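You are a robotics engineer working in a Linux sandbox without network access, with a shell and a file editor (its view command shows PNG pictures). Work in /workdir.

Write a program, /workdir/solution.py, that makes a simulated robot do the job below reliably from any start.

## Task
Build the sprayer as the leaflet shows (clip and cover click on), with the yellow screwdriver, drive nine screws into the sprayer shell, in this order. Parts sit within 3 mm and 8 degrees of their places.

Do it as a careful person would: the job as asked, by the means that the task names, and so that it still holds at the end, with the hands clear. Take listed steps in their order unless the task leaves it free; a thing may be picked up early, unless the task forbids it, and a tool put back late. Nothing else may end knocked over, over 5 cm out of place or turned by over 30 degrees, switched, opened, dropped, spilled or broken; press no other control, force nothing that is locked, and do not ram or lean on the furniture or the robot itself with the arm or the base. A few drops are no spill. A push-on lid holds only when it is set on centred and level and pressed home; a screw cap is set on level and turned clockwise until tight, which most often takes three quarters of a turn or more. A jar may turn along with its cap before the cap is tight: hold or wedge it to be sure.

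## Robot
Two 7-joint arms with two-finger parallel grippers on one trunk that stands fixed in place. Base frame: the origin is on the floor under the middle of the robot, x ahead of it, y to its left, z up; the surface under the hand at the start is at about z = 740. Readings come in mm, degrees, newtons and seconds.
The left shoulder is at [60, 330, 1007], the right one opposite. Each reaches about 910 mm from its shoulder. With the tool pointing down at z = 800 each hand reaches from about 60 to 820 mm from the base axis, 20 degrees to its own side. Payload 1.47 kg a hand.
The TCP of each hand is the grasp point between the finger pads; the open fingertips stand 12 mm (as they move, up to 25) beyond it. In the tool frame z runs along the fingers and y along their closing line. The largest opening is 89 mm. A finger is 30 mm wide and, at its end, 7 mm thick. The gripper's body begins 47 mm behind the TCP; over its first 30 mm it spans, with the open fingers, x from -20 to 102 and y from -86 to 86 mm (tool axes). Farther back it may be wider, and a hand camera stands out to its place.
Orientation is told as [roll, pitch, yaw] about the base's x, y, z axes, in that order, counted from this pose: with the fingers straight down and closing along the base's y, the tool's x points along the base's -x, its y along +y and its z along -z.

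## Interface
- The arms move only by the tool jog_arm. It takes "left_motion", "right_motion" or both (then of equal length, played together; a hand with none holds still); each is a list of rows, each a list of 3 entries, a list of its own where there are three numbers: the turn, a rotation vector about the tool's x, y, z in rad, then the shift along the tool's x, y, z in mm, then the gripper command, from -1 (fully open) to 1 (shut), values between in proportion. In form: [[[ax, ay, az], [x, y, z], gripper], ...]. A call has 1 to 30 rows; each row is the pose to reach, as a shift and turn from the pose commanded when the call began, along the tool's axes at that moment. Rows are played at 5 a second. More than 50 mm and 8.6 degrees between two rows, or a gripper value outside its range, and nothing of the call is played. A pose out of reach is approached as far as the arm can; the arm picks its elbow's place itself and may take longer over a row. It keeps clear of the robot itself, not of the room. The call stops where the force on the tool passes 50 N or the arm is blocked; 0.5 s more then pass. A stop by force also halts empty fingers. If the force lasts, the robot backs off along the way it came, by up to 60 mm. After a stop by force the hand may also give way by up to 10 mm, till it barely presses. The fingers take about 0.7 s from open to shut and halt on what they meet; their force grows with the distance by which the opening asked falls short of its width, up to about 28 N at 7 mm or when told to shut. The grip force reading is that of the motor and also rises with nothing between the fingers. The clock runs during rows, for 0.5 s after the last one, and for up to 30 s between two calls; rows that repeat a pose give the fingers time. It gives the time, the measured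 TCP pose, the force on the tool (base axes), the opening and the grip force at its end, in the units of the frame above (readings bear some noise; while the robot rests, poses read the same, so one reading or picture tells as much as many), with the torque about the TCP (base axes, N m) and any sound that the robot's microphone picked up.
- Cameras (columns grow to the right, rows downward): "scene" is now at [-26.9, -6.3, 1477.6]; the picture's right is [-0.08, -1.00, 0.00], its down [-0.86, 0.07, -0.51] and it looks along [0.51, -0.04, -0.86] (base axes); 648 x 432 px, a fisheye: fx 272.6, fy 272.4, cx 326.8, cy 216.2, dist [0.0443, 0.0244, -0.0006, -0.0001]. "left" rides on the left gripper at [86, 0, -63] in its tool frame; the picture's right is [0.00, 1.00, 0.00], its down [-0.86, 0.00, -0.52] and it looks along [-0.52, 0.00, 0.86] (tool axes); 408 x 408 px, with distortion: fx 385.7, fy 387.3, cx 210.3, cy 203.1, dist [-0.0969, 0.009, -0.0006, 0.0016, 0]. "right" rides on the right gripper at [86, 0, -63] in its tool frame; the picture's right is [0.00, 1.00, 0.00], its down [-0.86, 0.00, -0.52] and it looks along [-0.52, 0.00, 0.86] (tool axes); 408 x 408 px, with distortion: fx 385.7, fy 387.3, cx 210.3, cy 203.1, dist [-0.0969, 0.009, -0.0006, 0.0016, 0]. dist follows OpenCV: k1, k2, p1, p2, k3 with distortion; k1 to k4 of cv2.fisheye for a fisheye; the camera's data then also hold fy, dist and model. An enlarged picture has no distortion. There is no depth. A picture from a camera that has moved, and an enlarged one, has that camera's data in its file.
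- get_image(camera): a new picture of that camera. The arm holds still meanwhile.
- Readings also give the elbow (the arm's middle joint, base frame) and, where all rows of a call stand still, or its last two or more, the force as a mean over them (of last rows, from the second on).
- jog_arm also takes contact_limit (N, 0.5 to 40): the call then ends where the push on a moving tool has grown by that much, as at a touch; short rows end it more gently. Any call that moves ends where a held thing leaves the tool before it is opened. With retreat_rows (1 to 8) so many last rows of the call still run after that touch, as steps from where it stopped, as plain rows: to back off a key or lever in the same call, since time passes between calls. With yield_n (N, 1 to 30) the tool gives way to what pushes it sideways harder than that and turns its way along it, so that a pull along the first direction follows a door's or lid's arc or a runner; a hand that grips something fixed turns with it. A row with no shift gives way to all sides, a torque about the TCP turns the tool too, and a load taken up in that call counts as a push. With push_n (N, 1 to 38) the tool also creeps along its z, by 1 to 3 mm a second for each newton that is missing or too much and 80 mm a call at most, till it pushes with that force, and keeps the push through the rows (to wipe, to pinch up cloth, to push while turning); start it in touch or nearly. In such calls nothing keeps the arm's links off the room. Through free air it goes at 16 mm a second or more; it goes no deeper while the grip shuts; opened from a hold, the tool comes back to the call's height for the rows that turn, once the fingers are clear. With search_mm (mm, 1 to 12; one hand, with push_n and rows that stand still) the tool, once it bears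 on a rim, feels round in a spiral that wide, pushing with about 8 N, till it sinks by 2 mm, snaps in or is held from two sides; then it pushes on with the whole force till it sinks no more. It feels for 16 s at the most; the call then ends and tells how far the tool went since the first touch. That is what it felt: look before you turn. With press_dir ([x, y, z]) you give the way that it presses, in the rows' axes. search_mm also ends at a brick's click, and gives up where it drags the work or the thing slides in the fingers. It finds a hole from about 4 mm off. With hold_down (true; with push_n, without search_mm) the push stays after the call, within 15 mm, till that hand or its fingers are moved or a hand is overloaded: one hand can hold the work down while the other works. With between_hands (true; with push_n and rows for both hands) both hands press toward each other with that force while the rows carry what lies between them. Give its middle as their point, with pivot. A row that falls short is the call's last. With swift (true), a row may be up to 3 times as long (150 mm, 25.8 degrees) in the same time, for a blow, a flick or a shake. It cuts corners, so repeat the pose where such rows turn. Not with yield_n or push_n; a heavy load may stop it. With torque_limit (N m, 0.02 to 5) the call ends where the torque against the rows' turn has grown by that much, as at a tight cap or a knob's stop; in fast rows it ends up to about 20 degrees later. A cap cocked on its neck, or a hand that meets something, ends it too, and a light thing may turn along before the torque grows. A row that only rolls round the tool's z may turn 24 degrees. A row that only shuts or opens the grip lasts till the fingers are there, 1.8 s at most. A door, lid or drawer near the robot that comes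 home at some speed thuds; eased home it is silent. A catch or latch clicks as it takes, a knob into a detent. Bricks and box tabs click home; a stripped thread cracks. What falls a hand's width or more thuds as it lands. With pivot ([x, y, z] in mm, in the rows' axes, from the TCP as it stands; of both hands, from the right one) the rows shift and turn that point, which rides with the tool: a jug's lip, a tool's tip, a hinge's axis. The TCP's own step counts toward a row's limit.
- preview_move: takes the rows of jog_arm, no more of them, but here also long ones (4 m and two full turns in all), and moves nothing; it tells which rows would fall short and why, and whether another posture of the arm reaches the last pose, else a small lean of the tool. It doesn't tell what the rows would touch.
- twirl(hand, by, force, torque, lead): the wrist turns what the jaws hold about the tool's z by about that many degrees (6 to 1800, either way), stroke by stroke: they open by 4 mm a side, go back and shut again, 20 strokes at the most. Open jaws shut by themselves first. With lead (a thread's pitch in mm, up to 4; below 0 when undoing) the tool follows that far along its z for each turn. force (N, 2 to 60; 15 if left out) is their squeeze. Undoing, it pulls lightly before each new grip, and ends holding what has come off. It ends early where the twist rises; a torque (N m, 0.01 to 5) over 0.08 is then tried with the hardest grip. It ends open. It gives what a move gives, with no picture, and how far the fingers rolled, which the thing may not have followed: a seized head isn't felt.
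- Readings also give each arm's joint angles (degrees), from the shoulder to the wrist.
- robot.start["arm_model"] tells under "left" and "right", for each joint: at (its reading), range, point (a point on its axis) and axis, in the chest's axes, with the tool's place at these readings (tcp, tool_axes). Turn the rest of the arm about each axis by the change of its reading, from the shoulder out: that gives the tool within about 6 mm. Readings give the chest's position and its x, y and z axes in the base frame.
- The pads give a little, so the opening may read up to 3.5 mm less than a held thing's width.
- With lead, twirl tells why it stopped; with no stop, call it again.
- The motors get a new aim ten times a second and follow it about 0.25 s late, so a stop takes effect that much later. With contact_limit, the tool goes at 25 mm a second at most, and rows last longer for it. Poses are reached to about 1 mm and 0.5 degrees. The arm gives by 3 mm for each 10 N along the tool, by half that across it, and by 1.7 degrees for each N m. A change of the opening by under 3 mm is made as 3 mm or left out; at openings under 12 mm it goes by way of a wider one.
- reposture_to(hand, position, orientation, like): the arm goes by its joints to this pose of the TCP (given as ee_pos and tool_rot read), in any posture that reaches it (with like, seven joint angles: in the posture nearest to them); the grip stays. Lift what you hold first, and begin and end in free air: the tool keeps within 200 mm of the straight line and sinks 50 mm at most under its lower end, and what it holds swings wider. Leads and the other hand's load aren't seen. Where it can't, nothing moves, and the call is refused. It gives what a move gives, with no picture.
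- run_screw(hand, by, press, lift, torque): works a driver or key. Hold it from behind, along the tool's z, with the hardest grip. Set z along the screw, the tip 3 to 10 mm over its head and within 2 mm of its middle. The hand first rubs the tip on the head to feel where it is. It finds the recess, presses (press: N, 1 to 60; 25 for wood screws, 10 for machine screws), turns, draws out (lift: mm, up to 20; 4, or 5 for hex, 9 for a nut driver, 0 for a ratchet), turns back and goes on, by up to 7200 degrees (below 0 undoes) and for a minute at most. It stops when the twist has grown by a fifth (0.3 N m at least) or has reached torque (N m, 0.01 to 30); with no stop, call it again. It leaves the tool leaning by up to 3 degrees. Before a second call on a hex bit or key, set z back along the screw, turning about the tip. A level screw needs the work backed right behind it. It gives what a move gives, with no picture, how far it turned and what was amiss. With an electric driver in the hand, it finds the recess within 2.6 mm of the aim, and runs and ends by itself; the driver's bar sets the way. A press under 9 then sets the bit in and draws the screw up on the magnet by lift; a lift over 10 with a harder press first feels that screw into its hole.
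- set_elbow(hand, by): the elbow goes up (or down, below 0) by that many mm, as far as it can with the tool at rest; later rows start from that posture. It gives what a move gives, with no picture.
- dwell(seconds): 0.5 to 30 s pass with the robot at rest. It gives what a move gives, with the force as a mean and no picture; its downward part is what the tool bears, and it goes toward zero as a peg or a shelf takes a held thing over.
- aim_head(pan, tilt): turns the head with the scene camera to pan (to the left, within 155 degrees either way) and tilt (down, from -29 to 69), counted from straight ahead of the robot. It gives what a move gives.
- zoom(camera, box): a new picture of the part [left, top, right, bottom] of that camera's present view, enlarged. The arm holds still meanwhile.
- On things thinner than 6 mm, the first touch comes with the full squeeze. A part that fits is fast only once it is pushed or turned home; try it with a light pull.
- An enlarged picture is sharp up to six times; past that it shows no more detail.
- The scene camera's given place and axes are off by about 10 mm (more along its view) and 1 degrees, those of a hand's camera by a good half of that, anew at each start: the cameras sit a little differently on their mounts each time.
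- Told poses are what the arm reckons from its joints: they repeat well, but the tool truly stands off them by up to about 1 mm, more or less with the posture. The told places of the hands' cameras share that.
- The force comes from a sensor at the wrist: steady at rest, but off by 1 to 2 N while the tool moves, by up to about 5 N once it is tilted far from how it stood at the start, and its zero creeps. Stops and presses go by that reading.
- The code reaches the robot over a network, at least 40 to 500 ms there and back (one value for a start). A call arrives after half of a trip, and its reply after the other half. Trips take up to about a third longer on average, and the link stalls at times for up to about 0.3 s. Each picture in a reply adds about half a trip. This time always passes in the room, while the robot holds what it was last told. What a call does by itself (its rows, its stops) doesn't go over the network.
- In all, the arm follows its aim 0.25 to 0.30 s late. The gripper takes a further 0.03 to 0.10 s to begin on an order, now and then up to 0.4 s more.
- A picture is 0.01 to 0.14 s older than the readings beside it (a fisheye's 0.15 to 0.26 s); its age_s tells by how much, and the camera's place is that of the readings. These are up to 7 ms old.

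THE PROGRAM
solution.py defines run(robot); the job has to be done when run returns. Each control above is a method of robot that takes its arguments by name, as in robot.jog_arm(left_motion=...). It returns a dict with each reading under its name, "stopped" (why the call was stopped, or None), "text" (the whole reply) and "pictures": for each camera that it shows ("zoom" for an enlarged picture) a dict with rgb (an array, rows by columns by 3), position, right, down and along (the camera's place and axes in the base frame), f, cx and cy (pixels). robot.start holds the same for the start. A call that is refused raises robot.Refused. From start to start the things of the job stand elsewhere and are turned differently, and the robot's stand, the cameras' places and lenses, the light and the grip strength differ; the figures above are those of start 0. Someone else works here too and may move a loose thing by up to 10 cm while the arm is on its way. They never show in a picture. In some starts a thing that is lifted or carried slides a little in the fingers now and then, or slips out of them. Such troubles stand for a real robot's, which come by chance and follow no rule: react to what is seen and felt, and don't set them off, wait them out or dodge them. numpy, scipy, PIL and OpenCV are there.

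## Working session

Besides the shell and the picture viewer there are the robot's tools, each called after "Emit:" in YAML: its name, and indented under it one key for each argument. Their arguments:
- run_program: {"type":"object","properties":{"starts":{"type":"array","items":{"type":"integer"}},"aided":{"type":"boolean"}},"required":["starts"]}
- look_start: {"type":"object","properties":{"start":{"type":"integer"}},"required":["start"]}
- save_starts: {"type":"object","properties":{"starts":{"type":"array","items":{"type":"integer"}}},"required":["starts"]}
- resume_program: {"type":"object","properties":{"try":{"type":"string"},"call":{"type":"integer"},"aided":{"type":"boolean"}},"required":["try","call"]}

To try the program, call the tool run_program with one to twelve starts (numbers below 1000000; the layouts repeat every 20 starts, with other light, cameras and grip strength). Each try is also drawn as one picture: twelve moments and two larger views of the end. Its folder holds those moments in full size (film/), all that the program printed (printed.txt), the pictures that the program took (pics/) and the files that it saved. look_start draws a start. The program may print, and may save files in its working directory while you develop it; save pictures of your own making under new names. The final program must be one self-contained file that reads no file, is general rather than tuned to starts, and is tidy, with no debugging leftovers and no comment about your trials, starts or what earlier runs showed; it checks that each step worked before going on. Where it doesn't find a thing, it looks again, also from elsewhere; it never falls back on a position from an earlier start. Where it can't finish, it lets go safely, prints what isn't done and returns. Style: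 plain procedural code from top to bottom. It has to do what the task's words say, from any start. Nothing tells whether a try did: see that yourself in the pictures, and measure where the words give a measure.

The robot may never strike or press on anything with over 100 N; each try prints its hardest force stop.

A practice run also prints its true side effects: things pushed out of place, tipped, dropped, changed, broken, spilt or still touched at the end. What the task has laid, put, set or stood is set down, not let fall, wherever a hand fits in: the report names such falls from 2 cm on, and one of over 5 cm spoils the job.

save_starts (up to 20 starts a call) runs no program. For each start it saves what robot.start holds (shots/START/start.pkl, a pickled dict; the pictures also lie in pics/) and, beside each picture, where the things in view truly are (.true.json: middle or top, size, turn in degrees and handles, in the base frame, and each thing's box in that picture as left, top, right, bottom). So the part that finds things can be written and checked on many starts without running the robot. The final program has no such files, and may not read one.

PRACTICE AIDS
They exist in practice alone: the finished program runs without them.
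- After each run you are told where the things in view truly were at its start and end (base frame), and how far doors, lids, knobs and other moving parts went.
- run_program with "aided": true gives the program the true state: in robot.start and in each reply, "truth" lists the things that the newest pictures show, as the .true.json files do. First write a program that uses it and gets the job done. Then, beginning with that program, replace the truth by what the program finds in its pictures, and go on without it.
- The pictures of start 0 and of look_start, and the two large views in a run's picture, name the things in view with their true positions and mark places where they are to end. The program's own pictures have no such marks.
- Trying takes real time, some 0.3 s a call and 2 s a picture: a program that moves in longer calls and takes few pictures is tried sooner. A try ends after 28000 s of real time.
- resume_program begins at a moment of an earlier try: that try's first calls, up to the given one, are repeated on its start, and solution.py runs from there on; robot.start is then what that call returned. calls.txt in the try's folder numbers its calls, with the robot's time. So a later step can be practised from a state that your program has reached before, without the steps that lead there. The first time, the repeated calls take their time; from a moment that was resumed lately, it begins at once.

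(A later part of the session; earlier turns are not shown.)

```bash
cd /workdir && cat src/70_steps.py src/dev.py
```

```text
# ---------------------------------------------------------------- looking closely

def close_view(hand, name, point):
    return keep(look(hand, point, span(name) * 1.25 + 24), name)


def viewpoints(hand, point, distance, tilts):
    """Tool poses from which the hand's camera looks at a point, the camera's poses, and their costs."""
    poses = np.array([viewpoint(hand, point, distance + extra, yaw, tilt)
                      for extra in (0, 90) for tilt in tilts for yaw in range(0, 360, 20)])
    ease = postures(hand, poses)[1]
    room = headroom(poses, np.vstack([body_points(89), finger_points(20, 89)[::9] + [0, 0, 25]]))
    sights = poses @ state[hand]["mount"]
    far = np.linalg.norm(sights[:, :3, 3] - point, axis=1) / distance
    return poses, sights, np.where((ease > 0.05) & (room > 10), 3 * (far - 1) + (1 - ease) ** 2, np.inf)


def best_pair(hand, poses, sights, costs):
    """Two of the viewpoints with a good angle between them and little turning of the wrist, with their cost."""
    apart = np.degrees(np.arccos(np.clip(sights[:, :3, 2] @ sights[:, :3, 2].T, -1, 1)))
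    roll = postures(hand, poses)[0][:, 6]
    pairs = (costs + np.abs(roll - reading(hand, "joint angles")[6]) / 500)[:, None] + costs + np.abs(roll[:, None] - roll) / 500
    pairs += 5 * ramp(apart, 55, 0)
    return pairs.min(), poses[list(np.unravel_index(pairs.argmin(), pairs.shape))]


def visit(point, distance, hand=None):
    """Takes a camera to two sides of a point in turn and yields its hand: the given one if it gets there well."""
    options = {}
    for each in HANDS:
        poses, sights, costs = viewpoints(each, point, distance, (31, 15, 0, -12, -24))
        options[each] = best_pair(each, poses, sights, costs + ramp(sights[:, 2, 2], -0.7, -0.5))
    hand = min(HANDS, key=lambda each: options[each][0] - 2 * (each == hand))
    if not np.isfinite(options[hand][0]):
        raise Trouble("no camera can get near the place")
    park(other(hand))
    for place in options[hand][1]:
        travel(hand, place)
        yield hand


def views_of(name, point, hand=None):
    return [close_view(each, name, point) for each in visit(point, max(200, 1.45 * span(name)), hand)]


def settle(name, pose, views, freedom=(4, 4, 8, 4, 4, 2)):
    """Fits a thing that is near the given pose. Returns the merit, 2 at the very best, and the pose."""
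    others, freedom = neighbours(name, pose), np.array(freedom, float)
    if name == "cover":
        pose, count = fit_wells(pose, views, freedom)
        return min(count / (2.5 * len(views)), 2), pose
    pose, share = refine(SHAPES[name], pose, views, freedom, others)
    return share + judge(name, pose, views, others), pose


def grounded(name, pose):
    """The pose with the thing set exactly on what bears it, where it is within the error of the pictures from there."""
    level = state["things"]["board"][2, 3] + 2 if name in state["cradled"] else support_level(pose[:3, 3])
    for lie in LIES[name]:
        up = pose[:3, :3] @ lie[2, :3]
        flat = pose.copy()
        flat[:3, :3] = swing(up, Z)[:3, :3] @ pose[:3, :3]
        flat = raised(flat, level - apply(flat, corners_of(SHAPES[name]))[:, 2].min())
        if gap(flat, pose)[0] < 2.2 and gap(flat, pose)[1] < 2.5:
            return flat
    return pose


def inspect(name):
    """Finds out exactly how a thing lies, where it is believed to be or close by. Returns whether it is there."""
    believed = state["things"][name]
    views = views_of(name, believed[:3, 3])
    tries = [settle(name, believed, views)]
    if name != "cover":
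        tries.append(settle(name, search(name, views[0], believed[:3, 3], 10, [believed], neighbours(name, believed))[0][1], views))
    if name not in state["cradled"] and name not in HANDLES:
        tries.append(best_fit(name, views, believed[:3, 3], 12, LIES[name]))
    merit, pose = max(tries, key=lambda pair: pair[0])
    say("inspect", name, views[0]["camera"], merit, pose[:3, 3], ypr_(pose), "moved", np.array(gap(believed, pose)), "ground", np.array(gap(pose, grounded(name, pose))))
    if merit > 1.1:
        state["things"][name] = grounded(name, unrolled(name, pose))
    return merit > 1.1


def locate(name):
    """Makes sure how a thing lies: looks where it was, and then over the whole bench."""
    things = state["things"]
    if name in things and inspect(name):
        return
    if name in state["cradled"]:
        before = things[name]
        take_stock()
        if gap(before, things[name])[0] > 5 and inspect(name):
            return
        state["cradled"].discard(name)
    near = things.pop(name)[:3, 3] if name in things else state["lost"].get(name)
    for _ in range(2):
        for pose in places_of(name, survey(), near):
            things[name] = pose
            if inspect(name):
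                return
            del things[name]
    raise Trouble(f"the {name} was not found")


# ---------------------------------------------------------------- the load between the fingers

def load_pose(hand):
    return tool(hand) @ inverse(state[hand]["load"]["hold"])


def check_grip(hand):
    load = state[hand]["load"]
    if reading(hand, "gripper_width") < load["width"] - min(4, 0.6 * load["width"]):
        raise Trouble(f"the {load['name']} has slipped out of the fingers")


def held_as(hand, name, pose):
    """The hold on a thing that lay at the pose, once the pads have centred it and laid themselves flat on it."""
    hold = inverse(pose) @ tool(hand)
    axis = max((axis for axis, _ in GRIPS[name]), key=lambda axis: abs(axis @ hold[:3, 1]))
    middle = np.array(HANDLES[name][1]) if name in HANDLES else np.zeros(3)
    tips = apply(hold, [0, 0, 20])
    hold = shift(tips) @ swing(hold[:3, 1], axis * np.sign(axis @ hold[:3, 1])) @ shift(-tips) @ hold
    return shift(axis * (axis @ (middle - tips))) @ hold


def glance(hand):
    """Fits the load in the hand's own camera. Returns by how many mm it has moved there since the last glance."""
    load = state[hand]["load"]
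    shape, before = SHAPES[load["name"]], load.get("seen", inverse(load["hold"]))
    view = close_view(hand, load["name"], apply(tool(hand), before[:3, 3]))
    fitted, share = refine(shape, tool(hand) @ before, [view], np.array([1, 5, 1, 2, 0.5, 2]), axes=tool(hand))
    pixels = [project(view, apply(pose, corners_of(shape))) for pose in (tool(hand) @ before, fitted)]
    moved = np.linalg.norm(pixels[1] - pixels[0], axis=1).max() / scale_at(view, fitted[:3, 3])
    say("   glance", load["name"], "moved", moved, "share", share, load.get("share"), (inverse(tool(hand)) @ fitted)[:3, 3] - before[:3, 3], "w", reading(hand, "gripper_width"))
    view["fit"], view["hold"] = fitted, load["hold"]
    lost_sight = share < load.get("share", 0.85) - 0.25
    load.update(seen=inverse(tool(hand)) @ fitted, share=share)
    return np.inf if lost_sight else moved


def arm_balls(pose, elbow):
    """Balls about a gripper, its camera and its forearm, as rows of middle and radius."""
    middles = np.vstack([apply(pose, [[0, 0, 0], [0, 0, -60], [90, 0, -80], [0, 0, -130], [0, 0, -210]]),
                         np.linspace(apply(pose, [0, 0, -290]), elbow, 5)])
    return np.column_stack([middles, [50, 75, 35, 65, 60] + [65] * 5])


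def watch_views(hand, points, field):
    """Pictures of points of a hand's load from two sides, by the other hand; none where that can't get near."""
    watcher, shape, pose = other(hand), SHAPES[state[hand]["load"]["name"]], load_pose(hand)
    poses, sights, costs = viewpoints(watcher, points.mean(0), max(230, 1.2 * field), (0, -12, -24, -36))
    corners = apply(pose, corners_of(shape))
    busy = np.vstack([arm_balls(tool(hand), reading(hand, "elbow")), np.column_stack([corners, np.full(len(corners), 15)])])
    hiders = gripper_at(tool(hand), reading(hand, "gripper_width")) + [(shape, pose)] * (state[hand]["load"]["name"] == "driver")
    elbow = np.array(state["arm_model"][watcher]["point"][0]) + state["chest"] + [60, 0, 280]
    for k in np.nonzero(np.isfinite(costs))[0]:
        balls = np.vstack([arm_balls(blend(poses[k], parking(watcher), share), elbow) for share in (0, 0.15, 0.3, 0.5)])
        apart = (np.linalg.norm(balls[:, None, :3] - busy[:, :3], axis=2) - balls[:, 3:] - busy[:, 3]).min()
        hidden = np.mean(cast(hiders, sights[k, :3, 3], points - sights[k, :3, 3])[0] < 0.985)
        costs[k] += np.inf if apart < 20 or hidden > 0.8 else ramp(apart, 70, 20) + 4 * hidden
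    cost, places = best_pair(watcher, poses, sights, costs)
    say("   watch cost", cost)
    views = []
    for place in places if np.isfinite(cost) else []:
        set_opening(watcher, 89)
        travel(watcher, place)
        views.append(keep(look(watcher, points.mean(0), field), "watch " + state[hand]["load"]["name"]))
        park(watcher)
    return views


def measure_hold(hand):
    """Lets the other hand's camera measure how the load is held. Returns whether it could."""
    load = state[hand]["load"]
    name, pose = load["name"], load_pose(hand)
    shape = SHAPES[name]
    if name == "driver":
        views = watch_views(hand, apply(pose, np.outer([NOSE, 80, 70, 60], X)), 120)
    else:
        views = watch_views(hand, apply(pose, WELLS if name == "cover" else corners_of(shape)), span(name) * 1.25 + 24)
    check_grip(hand)
    if not views:
        return False
    starts = [tool(hand) @ shift(x, 0, 15 + z) @ turn(Y, angle) @ shift(0, 0, -15) @ inverse(load["hold"]) for x, z, angle in (
        (0, 0, 0), (0, 4, 0), (4, 0, 0), (-4, 0, 0), *((0, 0, side * angle * 30 / span(name)) for angle in (12, 24) for side in (-1, 1)))]
    if name == "cover":
        fits = [fit_wells(start, views, np.full(6, 5.0)) for start in starts]
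        fits = [(fitted, count / 11) for fitted, count in fits]
    else:
        fits = [refine(shape, start, views, np.array([2, 12, 2, 5, 1.5, 5]), axes=tool(hand)) for start in starts]
    fitted, share = max(fits, key=lambda pair: pair[1] - 0.005 * sum(gap(pair[0], pose)))
    if name == "driver":
        cover, count = fit_wells(state["things"]["cover"], views, np.array([0.01, 0.01, 0.01, 1, 1, 1]))
        say("   cover by watcher", count, cover[:3, 3] - state["things"]["cover"][:3, 3])
        fitted = state["things"]["cover"] @ inverse(cover) @ fitted if count > 2 else fitted
    tip = [NOSE, 0, 0] if name == "driver" else [0, 0, 0]
    say("   watch", name, share, (apply(fitted, tip) - apply(pose, tip)) @ tool(hand)[:3, :3], np.degrees(rotation_vector(inverse(tool(hand)) @ fitted @ load["hold"])), np.array([s for _, s in fits]))
    if share > 0.6:
        load["hold"] = inverse(fitted) @ tool(hand)
    return share > 0.6


# ---------------------------------------------------------------- picking and placing

def lower(hand, goal, limit, step=5):
    """Lets the hand down towards a goal until something pushes back. Returns how far above the goal it stays."""
    stop = move(hand, goal, step=step, contact_limit=limit)
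    say("   lower", limit, bool(stop), "off", tool(hand)[:3, 3] - goal[:3, 3], "F", reading(hand, "wrist_force"))
    return tool(hand)[2, 3] - goal[2, 3]


def lift(hand, by):
    if move(hand, raised(state[hand]["aim"], by), step=15) not in (None, "fell short"):
        raise Trouble(f"the {hand} hand was stopped as it rose")


def pick(name, carry):
    hand, hold, pose = carry["hand"], carry["hold"], state["things"][name]
    park(other(hand))
    set_opening(hand, opened(carry["width"], 3.5))
    travel(hand, raised(pose @ hold, 90 if name == "cover" else 40))
    merit, seen = settle(name, pose, [close_view(hand, name, pose[:3, 3])], (0.01, 0.01, 1, 2, 2, 0.01))
    say("  hover", merit, seen[:3, 3] - pose[:3, 3], gap(seen, pose)[1])
    if merit < 0.7 or gap(seen, pose)[0] > 2.5:
        raise Trouble(f"the {name} has moved")
    home_in(hand, raised(seen @ hold, 20))
    if lower(hand, seen @ hold, 5) > 1.7:
        raise Trouble(f"the fingers met something beside the {name}")
    width = set_opening(hand, 0)
    say("  width", width, carry["width"], reading(hand, "grip_force"), reading(hand, "wrist_force"))
    if not carry["width"] - min(2.5, 0.6 * carry["width"]) < width < carry["width"] + 1.5:
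        raise Trouble(f"the fingers missed the {name}")
    state[hand]["load"] = {"name": name, "hold": held_as(hand, name, seen), "width": carry["width"]}
    state[hand]["load"]["sure"] = name not in HANDLES and glance(hand) < 1.8
    del state["things"][name]
    state["cradled"].discard(name)
    lift(hand, 25)


def release(hand):
    load = state[hand]["load"]
    state["things"][load["name"]] = load_pose(hand)
    state[hand]["load"] = None
    set_opening(hand, opened(load["width"], 2.5))
    lift(hand, 40)


def place(name, carry):
    """Sets the load down at its goal; where it lands on an edge, measures the hold and tries again."""
    hand, goal, load = carry["hand"], carry["goal"], state[carry["hand"]]["load"]
    for attempt in range(3):
        travel(hand, raised(goal @ load["hold"], 40))
        check_grip(hand)
        if attempt or name in HANDLES or glance(hand) > 0.9 or not load["sure"]:
            measure_hold(hand)
        target = raised(goal @ load["hold"], carry["drop"])
        home_in(hand, raised(target, 22))
        high = lower(hand, raised(target, -3), 7 if carry["final"] else 3) - 3
        check_grip(hand)
        say("   placed", name, high, load_pose(hand)[:3, 3] - goal[:3, 3])
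        if high < (3 if name in PRESS_POINTS or not carry["final"] else 1.6) or attempt == 2 and high < 6:
            release(hand)
            state["things"][name] = goal
            return
        lift(hand, 25)
    raise Trouble(f"the {name} does not go down into its place")


def set_aside(hand):
    """Lays the load on a free spot of the bench, in the way that its hold allows best."""
    load = state[hand]["load"]
    name, hold = load["name"], load["hold"]
    stops = [resting(name, turn(Z, yaw) @ lie, spot, TABLE) for spot in free_spots(name, 4) for lie in LIES[name] for yaw in range(0, 360, 30)]
    poses = np.array(stops) @ hold
    fingers = clearance(heights(np.array([600, 0]), 800, 3), poses, finger_points(load["width"], load["width"] + 5)[::5] + [0, 0, 25])
    costs = reach_costs(hand, poses) + room_costs(name, poses) + 3 * poses[:, 2, 2] + np.maximum(0, -fingers)
    say("  set aside", name, costs.min())
    if not np.isfinite(costs.min()):
        raise Trouble(f"there is no room to lay the {name} down")
    travel(hand, raised(poses[costs.argmin()], 25))
    lower(hand, raised(poses[costs.argmin()], -15), 3)
    release(hand)


def recover():
    """Gets both hands empty and clear after a step has gone wrong."""
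    for hand in sorted(HANDS, key=lambda hand: bool(state[hand]["load"])):
        load = state[hand]["load"]
        if load:
            try:
                play(hand, [state[hand]["aim"]] * 2)
                check_grip(hand)
                rise(hand, 30)
                set_aside(hand)
            except Trouble as trouble:
                say("  recover:", trouble)
                state["lost"][load["name"]] = load_pose(hand)[:3, 3]
                if reading(hand, "gripper_width") > 0.4 * load["width"] and state[hand]["load"]:
                    raise
                state[hand]["load"] = None
        elif state[hand]["grip"] == 1:
            set_opening(hand, opened(float(reading(hand, "gripper_width")), 2.5))
        rise(hand, 30)
        park(hand)


def press(name, point, force):
    """Presses straight down on a point of a thing with shut fingers."""
    target = apply(state["things"][name], point)
    poses = np.array([shift(target) @ turn(Z, yaw) @ shift(-12 * np.sign(tilt), 0, 0) @ pointing_down(0, tilt) @ shift(0, 0, -tip_reach(0))
                      for yaw in range(0, 360, 30) for tilt in (0,)])
    costs = np.array([reach_costs(hand, poses) + room_costs(name, poses) for hand in HANDS])
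    side, k = np.unravel_index(costs.argmin(), costs.shape)
    hand = HANDS[side]
    park(other(hand))
    set_opening(hand, 0)
    travel(hand, raised(poses[k], 20))
    home_in(hand, raised(poses[k], 10))
    say("   touch", lower(hand, raised(poses[k], -5), 4) - 5)
    say("   pressed", lower(hand, raised(poses[k], -20), force, 1) - 20)
    lift(hand, 40)


def click_on(name):
    """Presses a part until its catch is heard."""
    for force, point in zip((30, 38, 38), PRESS_POINTS[name]):
        if "snap" not in state["heard"]:
            press(name, point, force)
    if "snap" not in state["heard"]:
        raise Trouble(f"the {name} does not click")


def sits(name, views):
    """Whether the views show a part in its seat. Where they show it beside that, its pose is noted."""
    seat = min(seats_of(name), key=lambda seat: gap(seat, state["things"][name])[1])
    merit, pose = settle(name, seat, views, (4, 4, 4, 3, 3, 3))
    distance, angle = gap(seat, unrolled(name, pose))
    say(" seated", name, views[0]["camera"], merit, apply(inverse(state["things"]["shell"]), pose[:3, 3]) - SEATS[name], ypr_(inverse(seat) @ pose))
    if merit > 1 and distance < 2.5 and angle < 7:
        return True
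    state["things"][name] = pose if merit > 1 else seat
    return False


def persist(step, *arguments):
    """Repeats a step until it says that it is done, getting the hands clear whenever it runs into trouble."""
    last = None
    for _ in range(8):
        try:
            if step(*arguments):
                return
        except Trouble as trouble:
            say("TROUBLE", trouble, state["reply"]["t"])
            last = trouble
            recover()
    raise last or Trouble("it did not come out right")


def fit_part(name):
    """Takes a part one carry further. Returns whether it is then in its seat."""
    locate(name)
    carry = plan(name)
    hand = carry["hand"]
    say(" plan", name, hand, carry["final"], carry["cost"], carry["width"], carry["drop"], "hold", carry["hold"][:3, 3], carry["hold"][:3, 2],
        "tool z", (state["things"][name] @ carry["hold"])[:3, 2], "goal", carry["goal"][:3, 3])
    pick(name, carry)
    state["heard"] = ""
    place(name, carry)
    if not carry["final"] or not sits(name, views_of(name, carry["goal"][:3, 3], hand)):
        return False
    if name in PRESS_POINTS:
        click_on(name)
        return sits(name, views_of(name, carry["goal"][:3, 3], hand))
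    return True


# ---------------------------------------------------------------- the screws

def has_screw(well):
    """Looks straight down a well: a screw's head shows as a disc in a dark ring, an empty well darkens to its middle."""
    mouth = apply(state["things"]["cover"], WELLS[well])
    options = []
    for hand in HANDS:
        poses, sights, costs = viewpoints(hand, mouth, 180, (31,))
        costs += np.abs(postures(hand, poses)[0][:, 6] - reading(hand, "joint angles")[6]) / 200 + gap(tool(hand), shift(mouth))[0] / 300
        options.append((costs.min(), hand, poses[costs.argmin()]))
    _, hand, pose = min(options, key=lambda option: option[0])
    park(other(hand))
    set_opening(hand, 89)
    travel(hand, pose)
    view = keep(look(hand, mouth, 25), "well")
    view["mouth"] = mouth
    return screw_contrast(view, mouth) > 0.1


def screw_contrast(view, mouth):
    spots = find_wells(view, mouth)
    if not len(spots):
        return 0.0
    middle = spots[np.linalg.norm(spots - project(view, mouth), axis=1).argmin()]
    rows, columns = np.indices(view["rgb"].shape[:2])
    image, best = grey(view), -1.0
    for across in np.arange(-0.6, 0.61, 0.2):
        for down in np.arange(-0.6, 0.61, 0.2):
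            out = np.hypot((columns - middle[0]) / scale_at(view, mouth) - across, (rows - middle[1]) / scale_at(view, mouth) - down)
            best = max(best, 1 - image[(out > 2.5) & (out < 2.75)].mean() / image[(out > 1.6) & (out < 2.1)].mean())
    say("  screw contrast", best)
    return best


def drive_screw(hand, well, yaw):
    """Finds a well with the driver's nose and pushes until the screw is in."""
    load = state[hand]["load"]
    ring = [1.6 * np.array([np.cos(angle), np.sin(angle), 0]) for angle in np.radians([0, 180, 60, 240, 120, 300])]
    for attempt, offset in enumerate([np.zeros(3)] * 3 + ring):
        if attempt == 0 or attempt == 2:
            travel(hand, over_well(well, yaw, 15) @ load["hold"])
            check_grip(hand)
            if attempt or not load["sure"] or glance(hand) > 2:
                measure_hold(hand)
                glance(hand)
                load["sure"] = True
        mouth = shift(offset) @ over_well(well, yaw, 0) @ load["hold"]
        home_in(hand, raised(mouth, 5))
        depth = 14 - lower(hand, raised(mouth, -14), 4, 3)
        check_grip(hand)
        say("  well", well, attempt, "depth", depth)
        if depth > 5.5:
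            play(hand, [state[hand]["aim"]] * 9, push_n=12, press_dir=(-tool(hand)[2, :3]).tolist())
            say("  pushed", tool(hand)[:3, 3] - mouth[:3, 3], reading(hand, "wrist_force"))
            lift(hand, 32)
            load["hold"] = inverse(over_well(well, yaw, 0)) @ mouth
            return
        lift(hand, 7)
    raise Trouble("the driver does not find its way into a well")


def drive_screws():
    """Drives the screws that are still missing and lays the driver back. Returns whether all nine are in."""
    locate("driver")
    carry = plan_driver(state["things"]["driver"])
    if carry is None:
        raise Trouble("there is no way to grasp the driver")
    hand = carry["hand"]
    state["things"]["driver"] = carry["start"]
    state.setdefault("home", carry["start"])
    say(" plan driver", hand, carry["cost"], carry["yaw"], carry["hold"][:3, 3], carry["hold"][:3, 2])
    pick("driver", carry)
    while state["open wells"]:
        drive_screw(hand, state["open wells"][0], carry["yaw"])
        state["open wells"].pop(0)
    lift(hand, 20)
    place("driver", dict(carry, goal=state["home"]))
    state["open wells"] = [well for well in WELL_ORDER if not has_screw(well)]
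    return not state["open wells"]


import pickle, time
LOG = []
OUT = open('out.txt', 'w', buffering=1)
def say(*a):
    print(*[np.round(x, 2).tolist() if isinstance(x, (np.ndarray, float)) else x for x in a], file=OUT)
def keep(view, tag):
    view['tag'] = tag; LOG.append(view); return view
def dump():
    pickle.dump(LOG, open('log.pkl', 'wb'))
def keep_state():
    LOG.append({'tag': 'state', 'state': {k: v for k, v in state.items() if k not in ('robot',)}})
TRUTH = {}
def note_truth(reply):
    for t in reply.get('truth') or []: TRUTH[t['name']] = t
def ypr_(p): return Rotation.from_matrix(p[:3,:3]).as_euler('ZYX',degrees=True)
COUNT, KEYS = [0], set()
def checkpoint(tag):
    say("CHECKPOINT", tag, COUNT[0], state["reply"]["t"])
    pickle.dump({k: v for k, v in state.items() if k not in ('robot', 'grasps')}, open('cp_%s.pkl' % tag, 'wb'))
def restore(robot, path):
    state.update(pickle.load(open(path, 'rb')), robot=robot, grasps={})
```

```bash
cd /workdir && cat src/20_holes.py src/30_calibrate.py src/40_fit.py src/45_search.py
```

```text
def grey(view):
    return cv2.cvtColor(view["rgb"], cv2.COLOR_RGB2GRAY).astype(np.float32)


def find_holes(view, height, radius, rim, least=0.8):
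    """Pixels of dark round holes in a light rim that lie level at about the given height."""
    centre = on_level(view, np.array(view["rgb"].shape[1::-1]) / 2, height)
    to_pixels = (project(view, centre + np.eye(3)[:2]) - project(view, centre)).T
    reach = int(rim * scale_at(view, centre)) + 2
    rows, columns = np.mgrid[-reach:reach + 1, -reach:reach + 1]
    out = np.linalg.norm(np.stack([columns, rows], -1) @ np.linalg.inv(to_pixels).T, axis=-1)
    pattern = np.clip((out - radius) * scale_at(view, centre) + 0.5, 0, 1).astype(np.float32)
    image = grey(view)
    match = cv2.matchTemplate(image, pattern, cv2.TM_CCOEFF_NORMED, mask=(out < rim).astype(np.float32))
    match[~(np.abs(match) < 1.01)] = 0
    pixels = []
    while match.max() > least:
        row, column = np.unravel_index(match.argmax(), match.shape)
        cv2.circle(match, (int(column), int(row)), reach, 0, -1)
        patch = image[row:row + 2 * reach + 1, column:column + 2 * reach + 1]
        light, dark = np.median(patch[(out > (radius + rim) / 2) & (out < rim)]), patch[out < 0.7 * radius].mean()
        if dark < 0.75 * light:
            weight = np.clip((0.8 * light + 0.2 * dark - patch) / (0.4 * (light - dark)), 0, 1) * (out < 0.85 * rim)
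            pixels.append(reach + np.array([column, row]) + [np.average(a, weights=weight) for a in (columns, rows)])
    return np.array(pixels).reshape(-1, 2)


def match_pattern(points, pattern, tolerance):
    """Lays most of a flat pattern on the points. Returns how many it meets, its level pose and where its points fall."""
    seen, wanted = points[:, 0] + 1j * points[:, 1], pattern[:, 0] + 1j * pattern[:, 1]
    tree, best = cKDTree(points[:, :2]), (0, 1, 0)
    for a, b in zip(*np.triu_indices(len(wanted), 1)):
        factor = (seen[None] - seen[:, None]) / (wanted[b] - wanted[a])
        first, second = np.nonzero(np.abs(np.abs(factor) - 1) < 0.09)
        if abs(wanted[b] - wanted[a]) < 80 or not len(first):
            continue
        factor = factor[first, second]
        laid = seen[first, None] + factor[:, None] * (wanted - wanted[a])
        score = np.clip(1 - (tree.query(np.stack([laid.real, laid.imag], -1))[0] / tolerance) ** 4, 0, 1).sum(1)
        k = score.argmax()
        if score[k] > best[0]:
            best = (score[k], factor[k], seen[first[k]] - factor[k] * wanted[a])
    score, factor, origin = best
    laid = origin + factor * wanted
    return score, shift(origin.real, origin.imag, 0) @ turn(Z, np.degrees(np.angle(factor))), np.column_stack([laid.real, laid.imag])


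def holes_in(views, height, radius, rim, least):
    """The holes of several views, as (view, pixel) pairs and as points at the given height."""
    found = [(view, pixel) for view in views for pixel in find_holes(view, height, radius, rim, least)]
    return found, np.array([on_level(view, pixel, height) for view, pixel in found]).reshape(-1, 3)


def sight_bosses(views, pose, least=0.8):
    """Matches the holes in views of one camera place to the bosses of a shell near the pose."""
    height = apply(pose, BOSSES)[:, 2].mean()
    found, points = holes_in(views, height, 1.0, 2.2, least)
    near = np.linalg.norm(points - pose[:3, 3], axis=1) < 180
    flat = on_level(views[0], project(views[0], apply(pose, BOSSES)), height)
    score, turned, laid = match_pattern(points[near], flat - pose[:3, 3], 4.0)
    if score < 4.5 or gap(turned, np.eye(4))[1] > 8:
        return []
    distance, index = cKDTree(laid).query(points[:, :2])
    return [(view, pixel, boss) for (view, pixel), off, boss in zip(found, distance, index) if off < 5]


def adjust(camera, sightings, pose, freedom):
    """Fits the error of a camera's mount and the shell's pose, within its freedom, to sightings of the bosses."""
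    spread = np.array(freedom + [0.012] * 3 + [7, 7, 12] + ([0.0012] * 3 + [0.4] * 3) * len(sightings))
    rays = [np.array([(pixel - view["middle"]) / view["f"] for view, pixel, _ in group]) for group in sightings]

    def misses(values):
        steps = [nudge(step) for step in (values * spread).reshape(-1, 6)]
        out = [values]
        for group, ray, jitter in zip(sightings, rays, steps[2:]):
            eye = group[0][0]["told"] @ steps[1] @ jitter
            local = apply(inverse(eye) @ pose @ steps[0], BOSSES[[boss for *_, boss in group]])
            miss = (local[:, :2] - ray * local[:, 2:]).ravel() / (0.25 if camera == "scene" else 0.06)
            out.append(miss / (1 + (miss / 4) ** 2) ** 0.25)
        return np.concatenate(out)

    steps = (least_squares(misses, np.zeros(len(spread)), method="lm").x * spread).reshape(-1, 6)
    state[camera]["error"] = nudge(steps[1])
    return pose @ nudge(steps[0])


def spread_viewpoints(hand, point, distance, count):
    """Reachable viewpoints of a point that differ from each other as much as possible."""
    poses = np.array([viewpoint(hand, point, distance, yaw, tilt) for yaw in range(0, 360, 15) for tilt in (-12, 10, 31)])
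    joints, ease = postures(hand, poses)
    good = (ease > 0.3) & ((poses @ state[hand]["mount"])[:, 0, 3] < point[0] + 110)
    poses, roll = poses[good], joints[good, 6]
    chosen = [np.abs(roll).argmax()]
    while len(chosen) < min(count, len(poses)):
        apart = np.linalg.norm((poses[:, None] - poses[chosen])[..., :3, :3] * [1, 1, 2], axis=(2, 3))
        chosen.append(apart.min(1).argmax())
    return poses[sorted(chosen, key=lambda k: roll[k])]


def look_at_bosses(hand, pose):
    return [look(hand, apply(pose, BOSSES[group].mean(0)), 125) for group in BOSS_GROUPS]


def survey():
    """Enlarged pictures of the whole bench from the head."""
    for hand in HANDS:
        park(hand)
    return [look("scene", np.array([x, y, TABLE]), 380) for x in (440, 750) for y in (-560, -280, 0, 280, 560)]


def find_shell(views):
    height = TABLE + SHELL_MIDDLE + BOSSES[:, 2].mean()
    score, pose, _ = match_pattern(holes_in(views, height, 1.0, 2.2, 0.65)[1], BOSSES, 2.5)
    if score < 5.5:
        raise Trouble("the shell was not found")
    return raised(pose, TABLE + SHELL_MIDDLE)


def balance(camera, views):
    """Sets a camera's gains so that the grey shell in the views comes out neutral."""
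    pixels = np.vstack([view["rgb"].reshape(-1, 3) for view in views]).astype(float)
    high = pixels.max(1)
    pixels = pixels[(high > 100) & (high < 237) & (pixels.min(1) > 0.75 * high)]
    state[camera]["gains"] = state[camera]["gains"] / np.median(pixels / pixels.mean(1, keepdims=True), axis=0)


def calibrate():
    """Finds the shell and, by its bosses, how the cameras sit on their mounts and by how much the arms differ."""
    pose = find_shell(survey())
    views = [look("scene", pose[:3, 3], 290)]
    from_head = sight_bosses(views, pose, 0.65)
    balance("scene", views)
    found = []
    for hand in HANDS:
        sightings = []
        for place in spread_viewpoints(hand, pose[:3, 3], 330, 6):
            travel(hand, place)
            sightings += filter(None, [sight_bosses(look_at_bosses(hand, pose), pose)])
        park(hand)
        if len(sightings) < 3:
            raise Trouble(f"the {hand} camera did not make out the shell")
        balance(hand, [group[0][0] for group in sightings])
        pose = adjust(hand, sightings, pose, [0.1, 0.1, 1, 99, 99, 99])
        found.append(pose)
    pose = blend(*found, 0.5)
    if pose[2, 2] > np.cos(np.radians(1)):
        pose = shift(pose[0, 3], pose[1, 3], TABLE + SHELL_MIDDLE) @ turn(Z, heading(pose[:3, 0]))
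    for hand, own in zip(HANDS, found):
        state[hand]["offset"] = pose[:3, 3] - own[:3, 3]
        state[hand]["aim"] = shift(state[hand]["offset"]) @ state[hand]["aim"]
    if from_head:
        adjust("scene", [from_head], pose, [0.001] * 3 + [0.5] * 3)
    state["things"].update(shell=pose, nest=pose)


# ---------------------------------------------------------------- fitting a model to pictures

# Hue, its spread, and the least saturation.
HUES = {"red": (0, 11, 0.4), "orange": (24, 8, 0.45), "brass": (41, 9, 0.4), "yellow": (46, 9, 0.45), "green": (137, 18, 0.2),
        "teal": (175, 7, 0.48), "table": (190, 16, 0.18), "blue": (227, 14, 0.26), "purple": (260, 16, 0.35)}


def ramp(values, zero, one):
    return np.clip((values - zero) / (one - zero), 0, 1)


def likeness(rgb, colour):
    """How much each pixel looks like a colour, from 0 to 1."""
    hue, saturation, value = cv2.split(cv2.cvtColor(rgb / np.float32(255), cv2.COLOR_RGB2HSV))
    if colour == "light":
        return ramp(value, 0.27, 0.4) * ramp(saturation, 0.3, 0.18)
    if colour == "black":
        return np.maximum(ramp(value, 0.2, 0.13) * ramp(saturation, 0.7, 0.5), ramp(value, 0.42, 0.3) * ramp(saturation, 0.25, 0.15))
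    middle, width, least = HUES[colour]
    vivid = ramp(saturation, 0.75 * least, 1.15 * least)
    return ramp(np.abs((hue - middle + 180) % 360 - 180), 1.5 * width, 0.8 * width) * vivid * ramp(value, 0.04, 0.1)


def tip_reach(opening):
    """How far the fingertips stand beyond the TCP."""
    return np.interp(opening, [0, 10, 22, 36, 53, 71, 89], [24.4, 25.1, 25.5, 24.6, 22.6, 18.4, 12.5])


FINGER = [block("black", (-15.6, 15.6), (-0.3, 7.5), (-40, 0.6)), block("black", (-15, 15), (0, 16), (-70, -10.5))]
PALM = [block("light", (-22, 34), (-54, 54), (-185, -44))]


def gripper_at(pose, opening):
    """A gripper as bodies for casting rays."""
    return [(PALM, pose)] + [(FINGER, pose @ turn(Z, half) @ shift(0, opening / 2, tip_reach(opening))) for half in (0, 180)]


def fingers_in(view):
    """The grippers as they stood for a view, if they were near enough to matter."""
    return [body for pose, opening in view["hands"].values() if view["camera"] != "scene" for body in gripper_at(pose, opening)]


def outline(pieces, pose, view, others):
    """Points on a model's edges that a view shows, the way across each edge, and the colours on its two sides."""
    eye = view["pose"][:3, 3]
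    point, along, first, second = (np.vstack([piece["rim"] for piece in pieces]) @ pose[:3, :3].T).transpose(1, 0, 2)
    ray = point + pose[:3, 3] - eye
    front = np.array([(ray * first).sum(1) < 0, (ray * second).sum(1) < 0])
    across = np.cross(ray / np.linalg.norm(ray, axis=1, keepdims=True), along)
    length = np.linalg.norm(across, axis=1)
    keep = ((front[0] != front[1]) | front[0] & ((first * second).sum(1) < 0.45)) & (length > 0.3)
    pixel = project(view, eye + ray)
    keep &= ((pixel > 4) & (pixel < np.array(view["rgb"].shape[1::-1]) - 5)).all(1)
    ray, across, out = ray[keep], across[keep] / length[keep, None], (first + second)[keep]
    rays = np.vstack([ray + 0.03 * out, ray - 0.35 * across, ray + 0.35 * across])
    depth, colour, normal = (np.array(np.split(a, 3)) for a in cast([(pieces, pose)] + others, eye, rays))
    step = (colour[1] != colour[2]) | ((normal[1] * normal[2]).sum(1) < 0.5)
    keep = ((depth[0] - 1) * np.linalg.norm(ray, axis=1) > -0.3) & step
    return eye + ray[keep], across[keep], colour[1:, keep]


def edge_offsets(view, points, across, colours, reach):
    """How far across, in mm, the picture's best edge lies from each point, and how well it suits."""
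    scale = scale_at(view, points.mean(0))
    pace = max(1 / scale, reach / 12)
    count = int(np.ceil(reach / pace)) + 3
    offsets = np.arange(-count, count + 1) * pace
    pixels = project(view, points[:, None] + offsets[:, None] * across[:, None]).astype(np.float32)
    smooth = cv2.GaussianBlur(view["rgb"].astype(np.float32), (0, 0), max(0.8, 0.6 * pace * scale))
    profile = cv2.remap(smooth, pixels[..., 0], pixels[..., 1], cv2.INTER_LINEAR, borderMode=cv2.BORDER_REPLICATE)
    slope = np.linalg.norm(profile[:, 3:-1] - profile[:, 1:-3], axis=2)
    change = np.zeros_like(slope)
    for colour in set(colours.ravel()) - {"", "other"}:
        like = likeness(profile, colour)
        change += (like[:, :-4] - like[:, 4:]) * ((colours[0] == colour) * 1 - (colours[1] == colour))[:, None]
    suit = slope / (slope + 18) * np.clip(0.45 + 0.8 * change, 0.1, 1)
    peak = (slope[:, 1:-1] >= slope[:, :-2]) & (slope[:, 1:-1] >= slope[:, 2:])
    best = (suit[:, 1:-1] * peak * np.exp(-(offsets[3:-3] / reach) ** 2)).argmax(1) + 1
    rows = np.arange(len(best))
    before, top, after = (slope[rows, best + k] for k in (-1, 0, 1))
    fine = np.clip(0.5 * (after - before) / np.maximum(2 * top - before - after, 1e-3), -0.5, 0.5)
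    return offsets[best + 2] + fine * pace, suit[rows, best] * peak[rows, best - 1]


def refine(pieces, pose, views, freedom, others=(), reaches=(3, 2, 1.4, 1, 0.7, 0.7), axes=np.eye(4)):
    """Draws a model's edges onto those of the views. The freedom gives degrees and mm along the given axes.

    Returns the pose and the share of the edges that the pictures bear out.
    """
    spread = np.concatenate([np.radians(freedom[:3]), freedom[3:]])
    frame = axes[:3, :3]
    start, values, share = pose, np.zeros(6), 0.0
    for reach in reaches:
        rows, found = [], []
        for view in views:
            points, across, colours = outline(pieces, pose, view, list(others) + fingers_in(view))
            if len(points) > 3:
                rows.append(np.hstack([np.cross(points - pose[:3, 3], across) @ frame, across @ frame]) * spread)
                found.append(edge_offsets(view, points, across, colours, reach))
        if not rows:
            return pose, 0.0
        rows, (offset, suit) = np.vstack(rows), np.hstack(found)
        step = np.zeros(6)
        for _ in range(4):
            weight = 4 * suit / (1 + ((offset - rows @ step) / (0.3 * reach)) ** 2)
            step = np.linalg.solve(rows.T * weight @ rows + np.eye(6), rows.T * weight @ offset - values)
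        values += step
        pose = shift(start[:3, 3] + frame @ (values * spread)[3:]) @ turn(frame @ (values * spread)[:3]) @ shift(-start[:3, 3]) @ start
        share = np.mean((np.abs(offset - rows @ step) < 0.6 * reach) * ramp(suit, 0.08, 0.2))
    return pose, share


def find_wells(view, point):
    """Pixels of the dark spots in a view that are of a well's size at the distance of the point."""
    scale = scale_at(view, point)
    image = cv2.GaussianBlur(grey(view), (0, 0), 0.7)
    ground = cv2.morphologyEx(image, cv2.MORPH_CLOSE, cv2.getStructuringElement(cv2.MORPH_ELLIPSE, (2 * int(5 * scale) + 1,) * 2))
    _, _, boxes, middles = cv2.connectedComponentsWithStats(((image < 0.68 * ground) & (ground > 60)).astype(np.uint8))
    area = boxes[:, 4] / scale ** 2
    return middles[(area > 12) & (area < 60) & (boxes[:, 2:4].max(1) < 11 * scale) & (boxes[:, 4] > 0.45 * boxes[:, 2] * boxes[:, 3])]


def fit_wells(pose, views, freedom):
    """Fits the cover, from a few mm off, to its wells in the views. Returns the pose and how many sightings agree."""
    spread = np.concatenate([np.radians(freedom[:3]), freedom[3:]])
    outward = np.column_stack([np.zeros(9), (WELLS[:, 1] > 30) * (WELLS[:, 1] - 60) / 28, np.ones(9)])
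    spots = []
    for view in views:
        towards = apply(inverse(pose), view["pose"][:3, 3]) - WELLS
        facing = (outward * towards).sum(1) > 0.4 * np.linalg.norm(outward, axis=1) * np.linalg.norm(towards, axis=1)
        spots += [(view, well, find_wells(view, well_point)) for well, well_point in zip(WELLS[facing], apply(pose, WELLS[facing]))]
    spots = [spot for spot in spots if len(spot[2])]

    def misses(values):
        out = []
        for view, well, pixels in spots:
            point = apply(pose @ nudge(values * spread), well)
            offsets = (pixels - project(view, point)) / scale_at(view, point)
            out.append(offsets[np.linalg.norm(offsets, axis=1).argmin()])
        return np.array(out).reshape(-1, 2)

    values = np.zeros(6)
    for scale in (4, 1.5, 0.5):
        values = least_squares(lambda v: np.append(misses(v), 0.2 * v), values, loss="cauchy", f_scale=scale).x
    return pose @ nudge(values * spread), (np.linalg.norm(misses(values), axis=1) < 0.9).sum()


def cut_out(view, point, field, density):
    """A part of a view about a point, some field mm wide, at so many pixels per mm."""
    factor, size = density / scale_at(view, point), int(field * density)
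    offset = size / 2 - project(view, point) * factor
    smooth = cv2.GaussianBlur(view["rgb"], (0, 0), max(0.3, 0.4 / factor))
    rgb = cv2.warpAffine(smooth, np.column_stack([np.eye(2) * factor, offset]), (size, size), borderValue=(255, 0, 255))
    return dict(view, rgb=rgb, f=view["f"] * factor, middle=view["middle"] * factor + offset)


def paint(bodies, view, low, high):
    """The colours that the bodies would show in a box of a view."""
    columns, rows = np.meshgrid(np.arange(low[0], high[0]), np.arange(low[1], high[1]))
    flat = (np.column_stack([columns.ravel(), rows.ravel()]) - view["middle"]) / view["f"]
    rays = np.column_stack([flat, np.ones(len(flat))]) @ view["pose"][:3, :3].T
    return cast(bodies, view["pose"][:3, 3], rays)[1].reshape(columns.shape)


def colour_maps(pieces, view):
    """For each colour of a model, how much the pixels have it, and how rare it is in the view."""
    maps = {colour: likeness(view["rgb"], colour) for colour in {piece["colour"] for piece in pieces}}
    return {colour: (like, 1 - 0.7 * like.mean()) for colour, like in maps.items()}


def colour_match(pieces, pose, view, maps, slide, others=()):
    """How well a model's colours match a view, at best 1, when it is slid by up to so many pixels; and that slide."""
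    pixels = project(view, apply(pose, corners_of(pieces)))
    size = np.array(view["rgb"].shape[1::-1])
    low = np.clip(pixels.min(0).astype(int) - 3, slide, size - slide)
    high = np.clip(pixels.max(0).astype(int) + 5, slide, size - slide)
    if (high - low).min() < 3:
        return -1.0, np.zeros(2)
    painted = paint([(pieces, pose), *others], view, low, high)
    score, most = 0.0, 1e-6
    for colour, (like, rare) in maps.items():
        inside = (painted == colour).astype(np.float32)
        around = cv2.dilate(inside, np.ones((5, 5))) * (painted == "")
        window = like[low[1] - slide:high[1] + slide, low[0] - slide:high[0] + slide]
        mask = inside - around * rare ** 2
        score = score + cv2.matchTemplate(window, mask.astype(np.float32), cv2.TM_CCORR) - inside.sum() * (1 - rare)
        score = score - (inside.sum() - cv2.matchTemplate(window, inside, cv2.TM_CCORR)) * 0.5
        most += inside.sum() * rare
    row, column = np.unravel_index(score.argmax(), score.shape)
    return score.max() / most, np.array([column, row]) - slide


def span(name):
    return np.ptp(corners_of(SHAPES[name]), axis=0).max()


def resting(name, lie, point, level):
    """The pose of a thing that lies in the given way on a level."""
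    return shift(point[0], point[1], level - apply(lie, corners_of(SHAPES[name]))[:, 2].min()) @ lie


def search(name, view, point, reach, poses, others=()):
    """Slides each pose over a view by up to reach mm from the point. Returns (match, pose) pairs, the best first."""
    density = np.clip(36 / span(name), 0.35, 1.3)
    small = cut_out(view, point, 2 * reach + 1.6 * span(name) + 12, density)
    maps, found = colour_maps(SHAPES[name], small), []
    for pose in poses:
        pose = shift(on_level(small, project(small, point), pose[2, 3]) - pose[:3, 3]) @ pose
        match, slide = colour_match(SHAPES[name], pose, small, maps, int(reach * density), others)
        found.append((match, shift(on_level(small, project(small, pose[:3, 3]) + slide, pose[2, 3]) - pose[:3, 3]) @ pose))
    return sorted(found, key=lambda pair: -pair[0])


def judge(name, pose, views, others=()):
    """How well the colours of a thing at a pose match the views."""
    matches = []
    for view in views:
        small = cut_out(view, pose[:3, 3], 1.8 * span(name) + 20, min(np.clip(70 / span(name), 0.6, 2.5), scale_at(view, pose[:3, 3])))
        matches.append(colour_match(SHAPES[name], pose, small, colour_maps(SHAPES[name], small), 0, list(others) + fingers_in(view))[0])
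    return np.mean(matches)


def colour_spots(name, views):
    """The places on the bench where the colours of a thing gather, strongest first, each with a view of it."""
    spots = []
    colours = {piece["colour"] for piece in SHAPES[name]}
    colours = colours if name in ("motor", "head", "black", "holder", "cover") else colours - {"light", "black"}
    for view in views:
        size = np.array(view["rgb"].shape[1::-1])
        width = span(name) * scale_at(view, on_level(view, size / 2, TABLE)) / 4
        strength = np.inf
        for colour in colours:
            like = cv2.resize(likeness(view["rgb"], colour), None, fx=0.25, fy=0.25, interpolation=cv2.INTER_AREA)
            if colour != "light":
                like -= cv2.morphologyEx(like, cv2.MORPH_OPEN, np.ones((int(1.1 * width),) * 2), borderType=cv2.BORDER_REPLICATE)
            strength = np.minimum(strength, cv2.GaussianBlur(like, (0, 0), width / 4) * (4 if colour == "light" else 1))
        for row, column in zip(*np.nonzero((strength == cv2.dilate(strength, np.ones((7, 7)))) & (strength > 0.03))):
            pixel = 4 * np.array([column, row]) + 1.5
            inset = ramp(min(*pixel, *(size - pixel)), 0, 4 * width)
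            spots.append((strength[row, column] * inset, on_level(view, pixel, TABLE + 12), view))
    chosen = []
    for _, point, view in sorted(spots, key=lambda spot: -spot[0]):
        if all(np.linalg.norm(point - other) > 0.5 * span(name) for other, _ in chosen):
            chosen.append((point, view))
    return chosen
```

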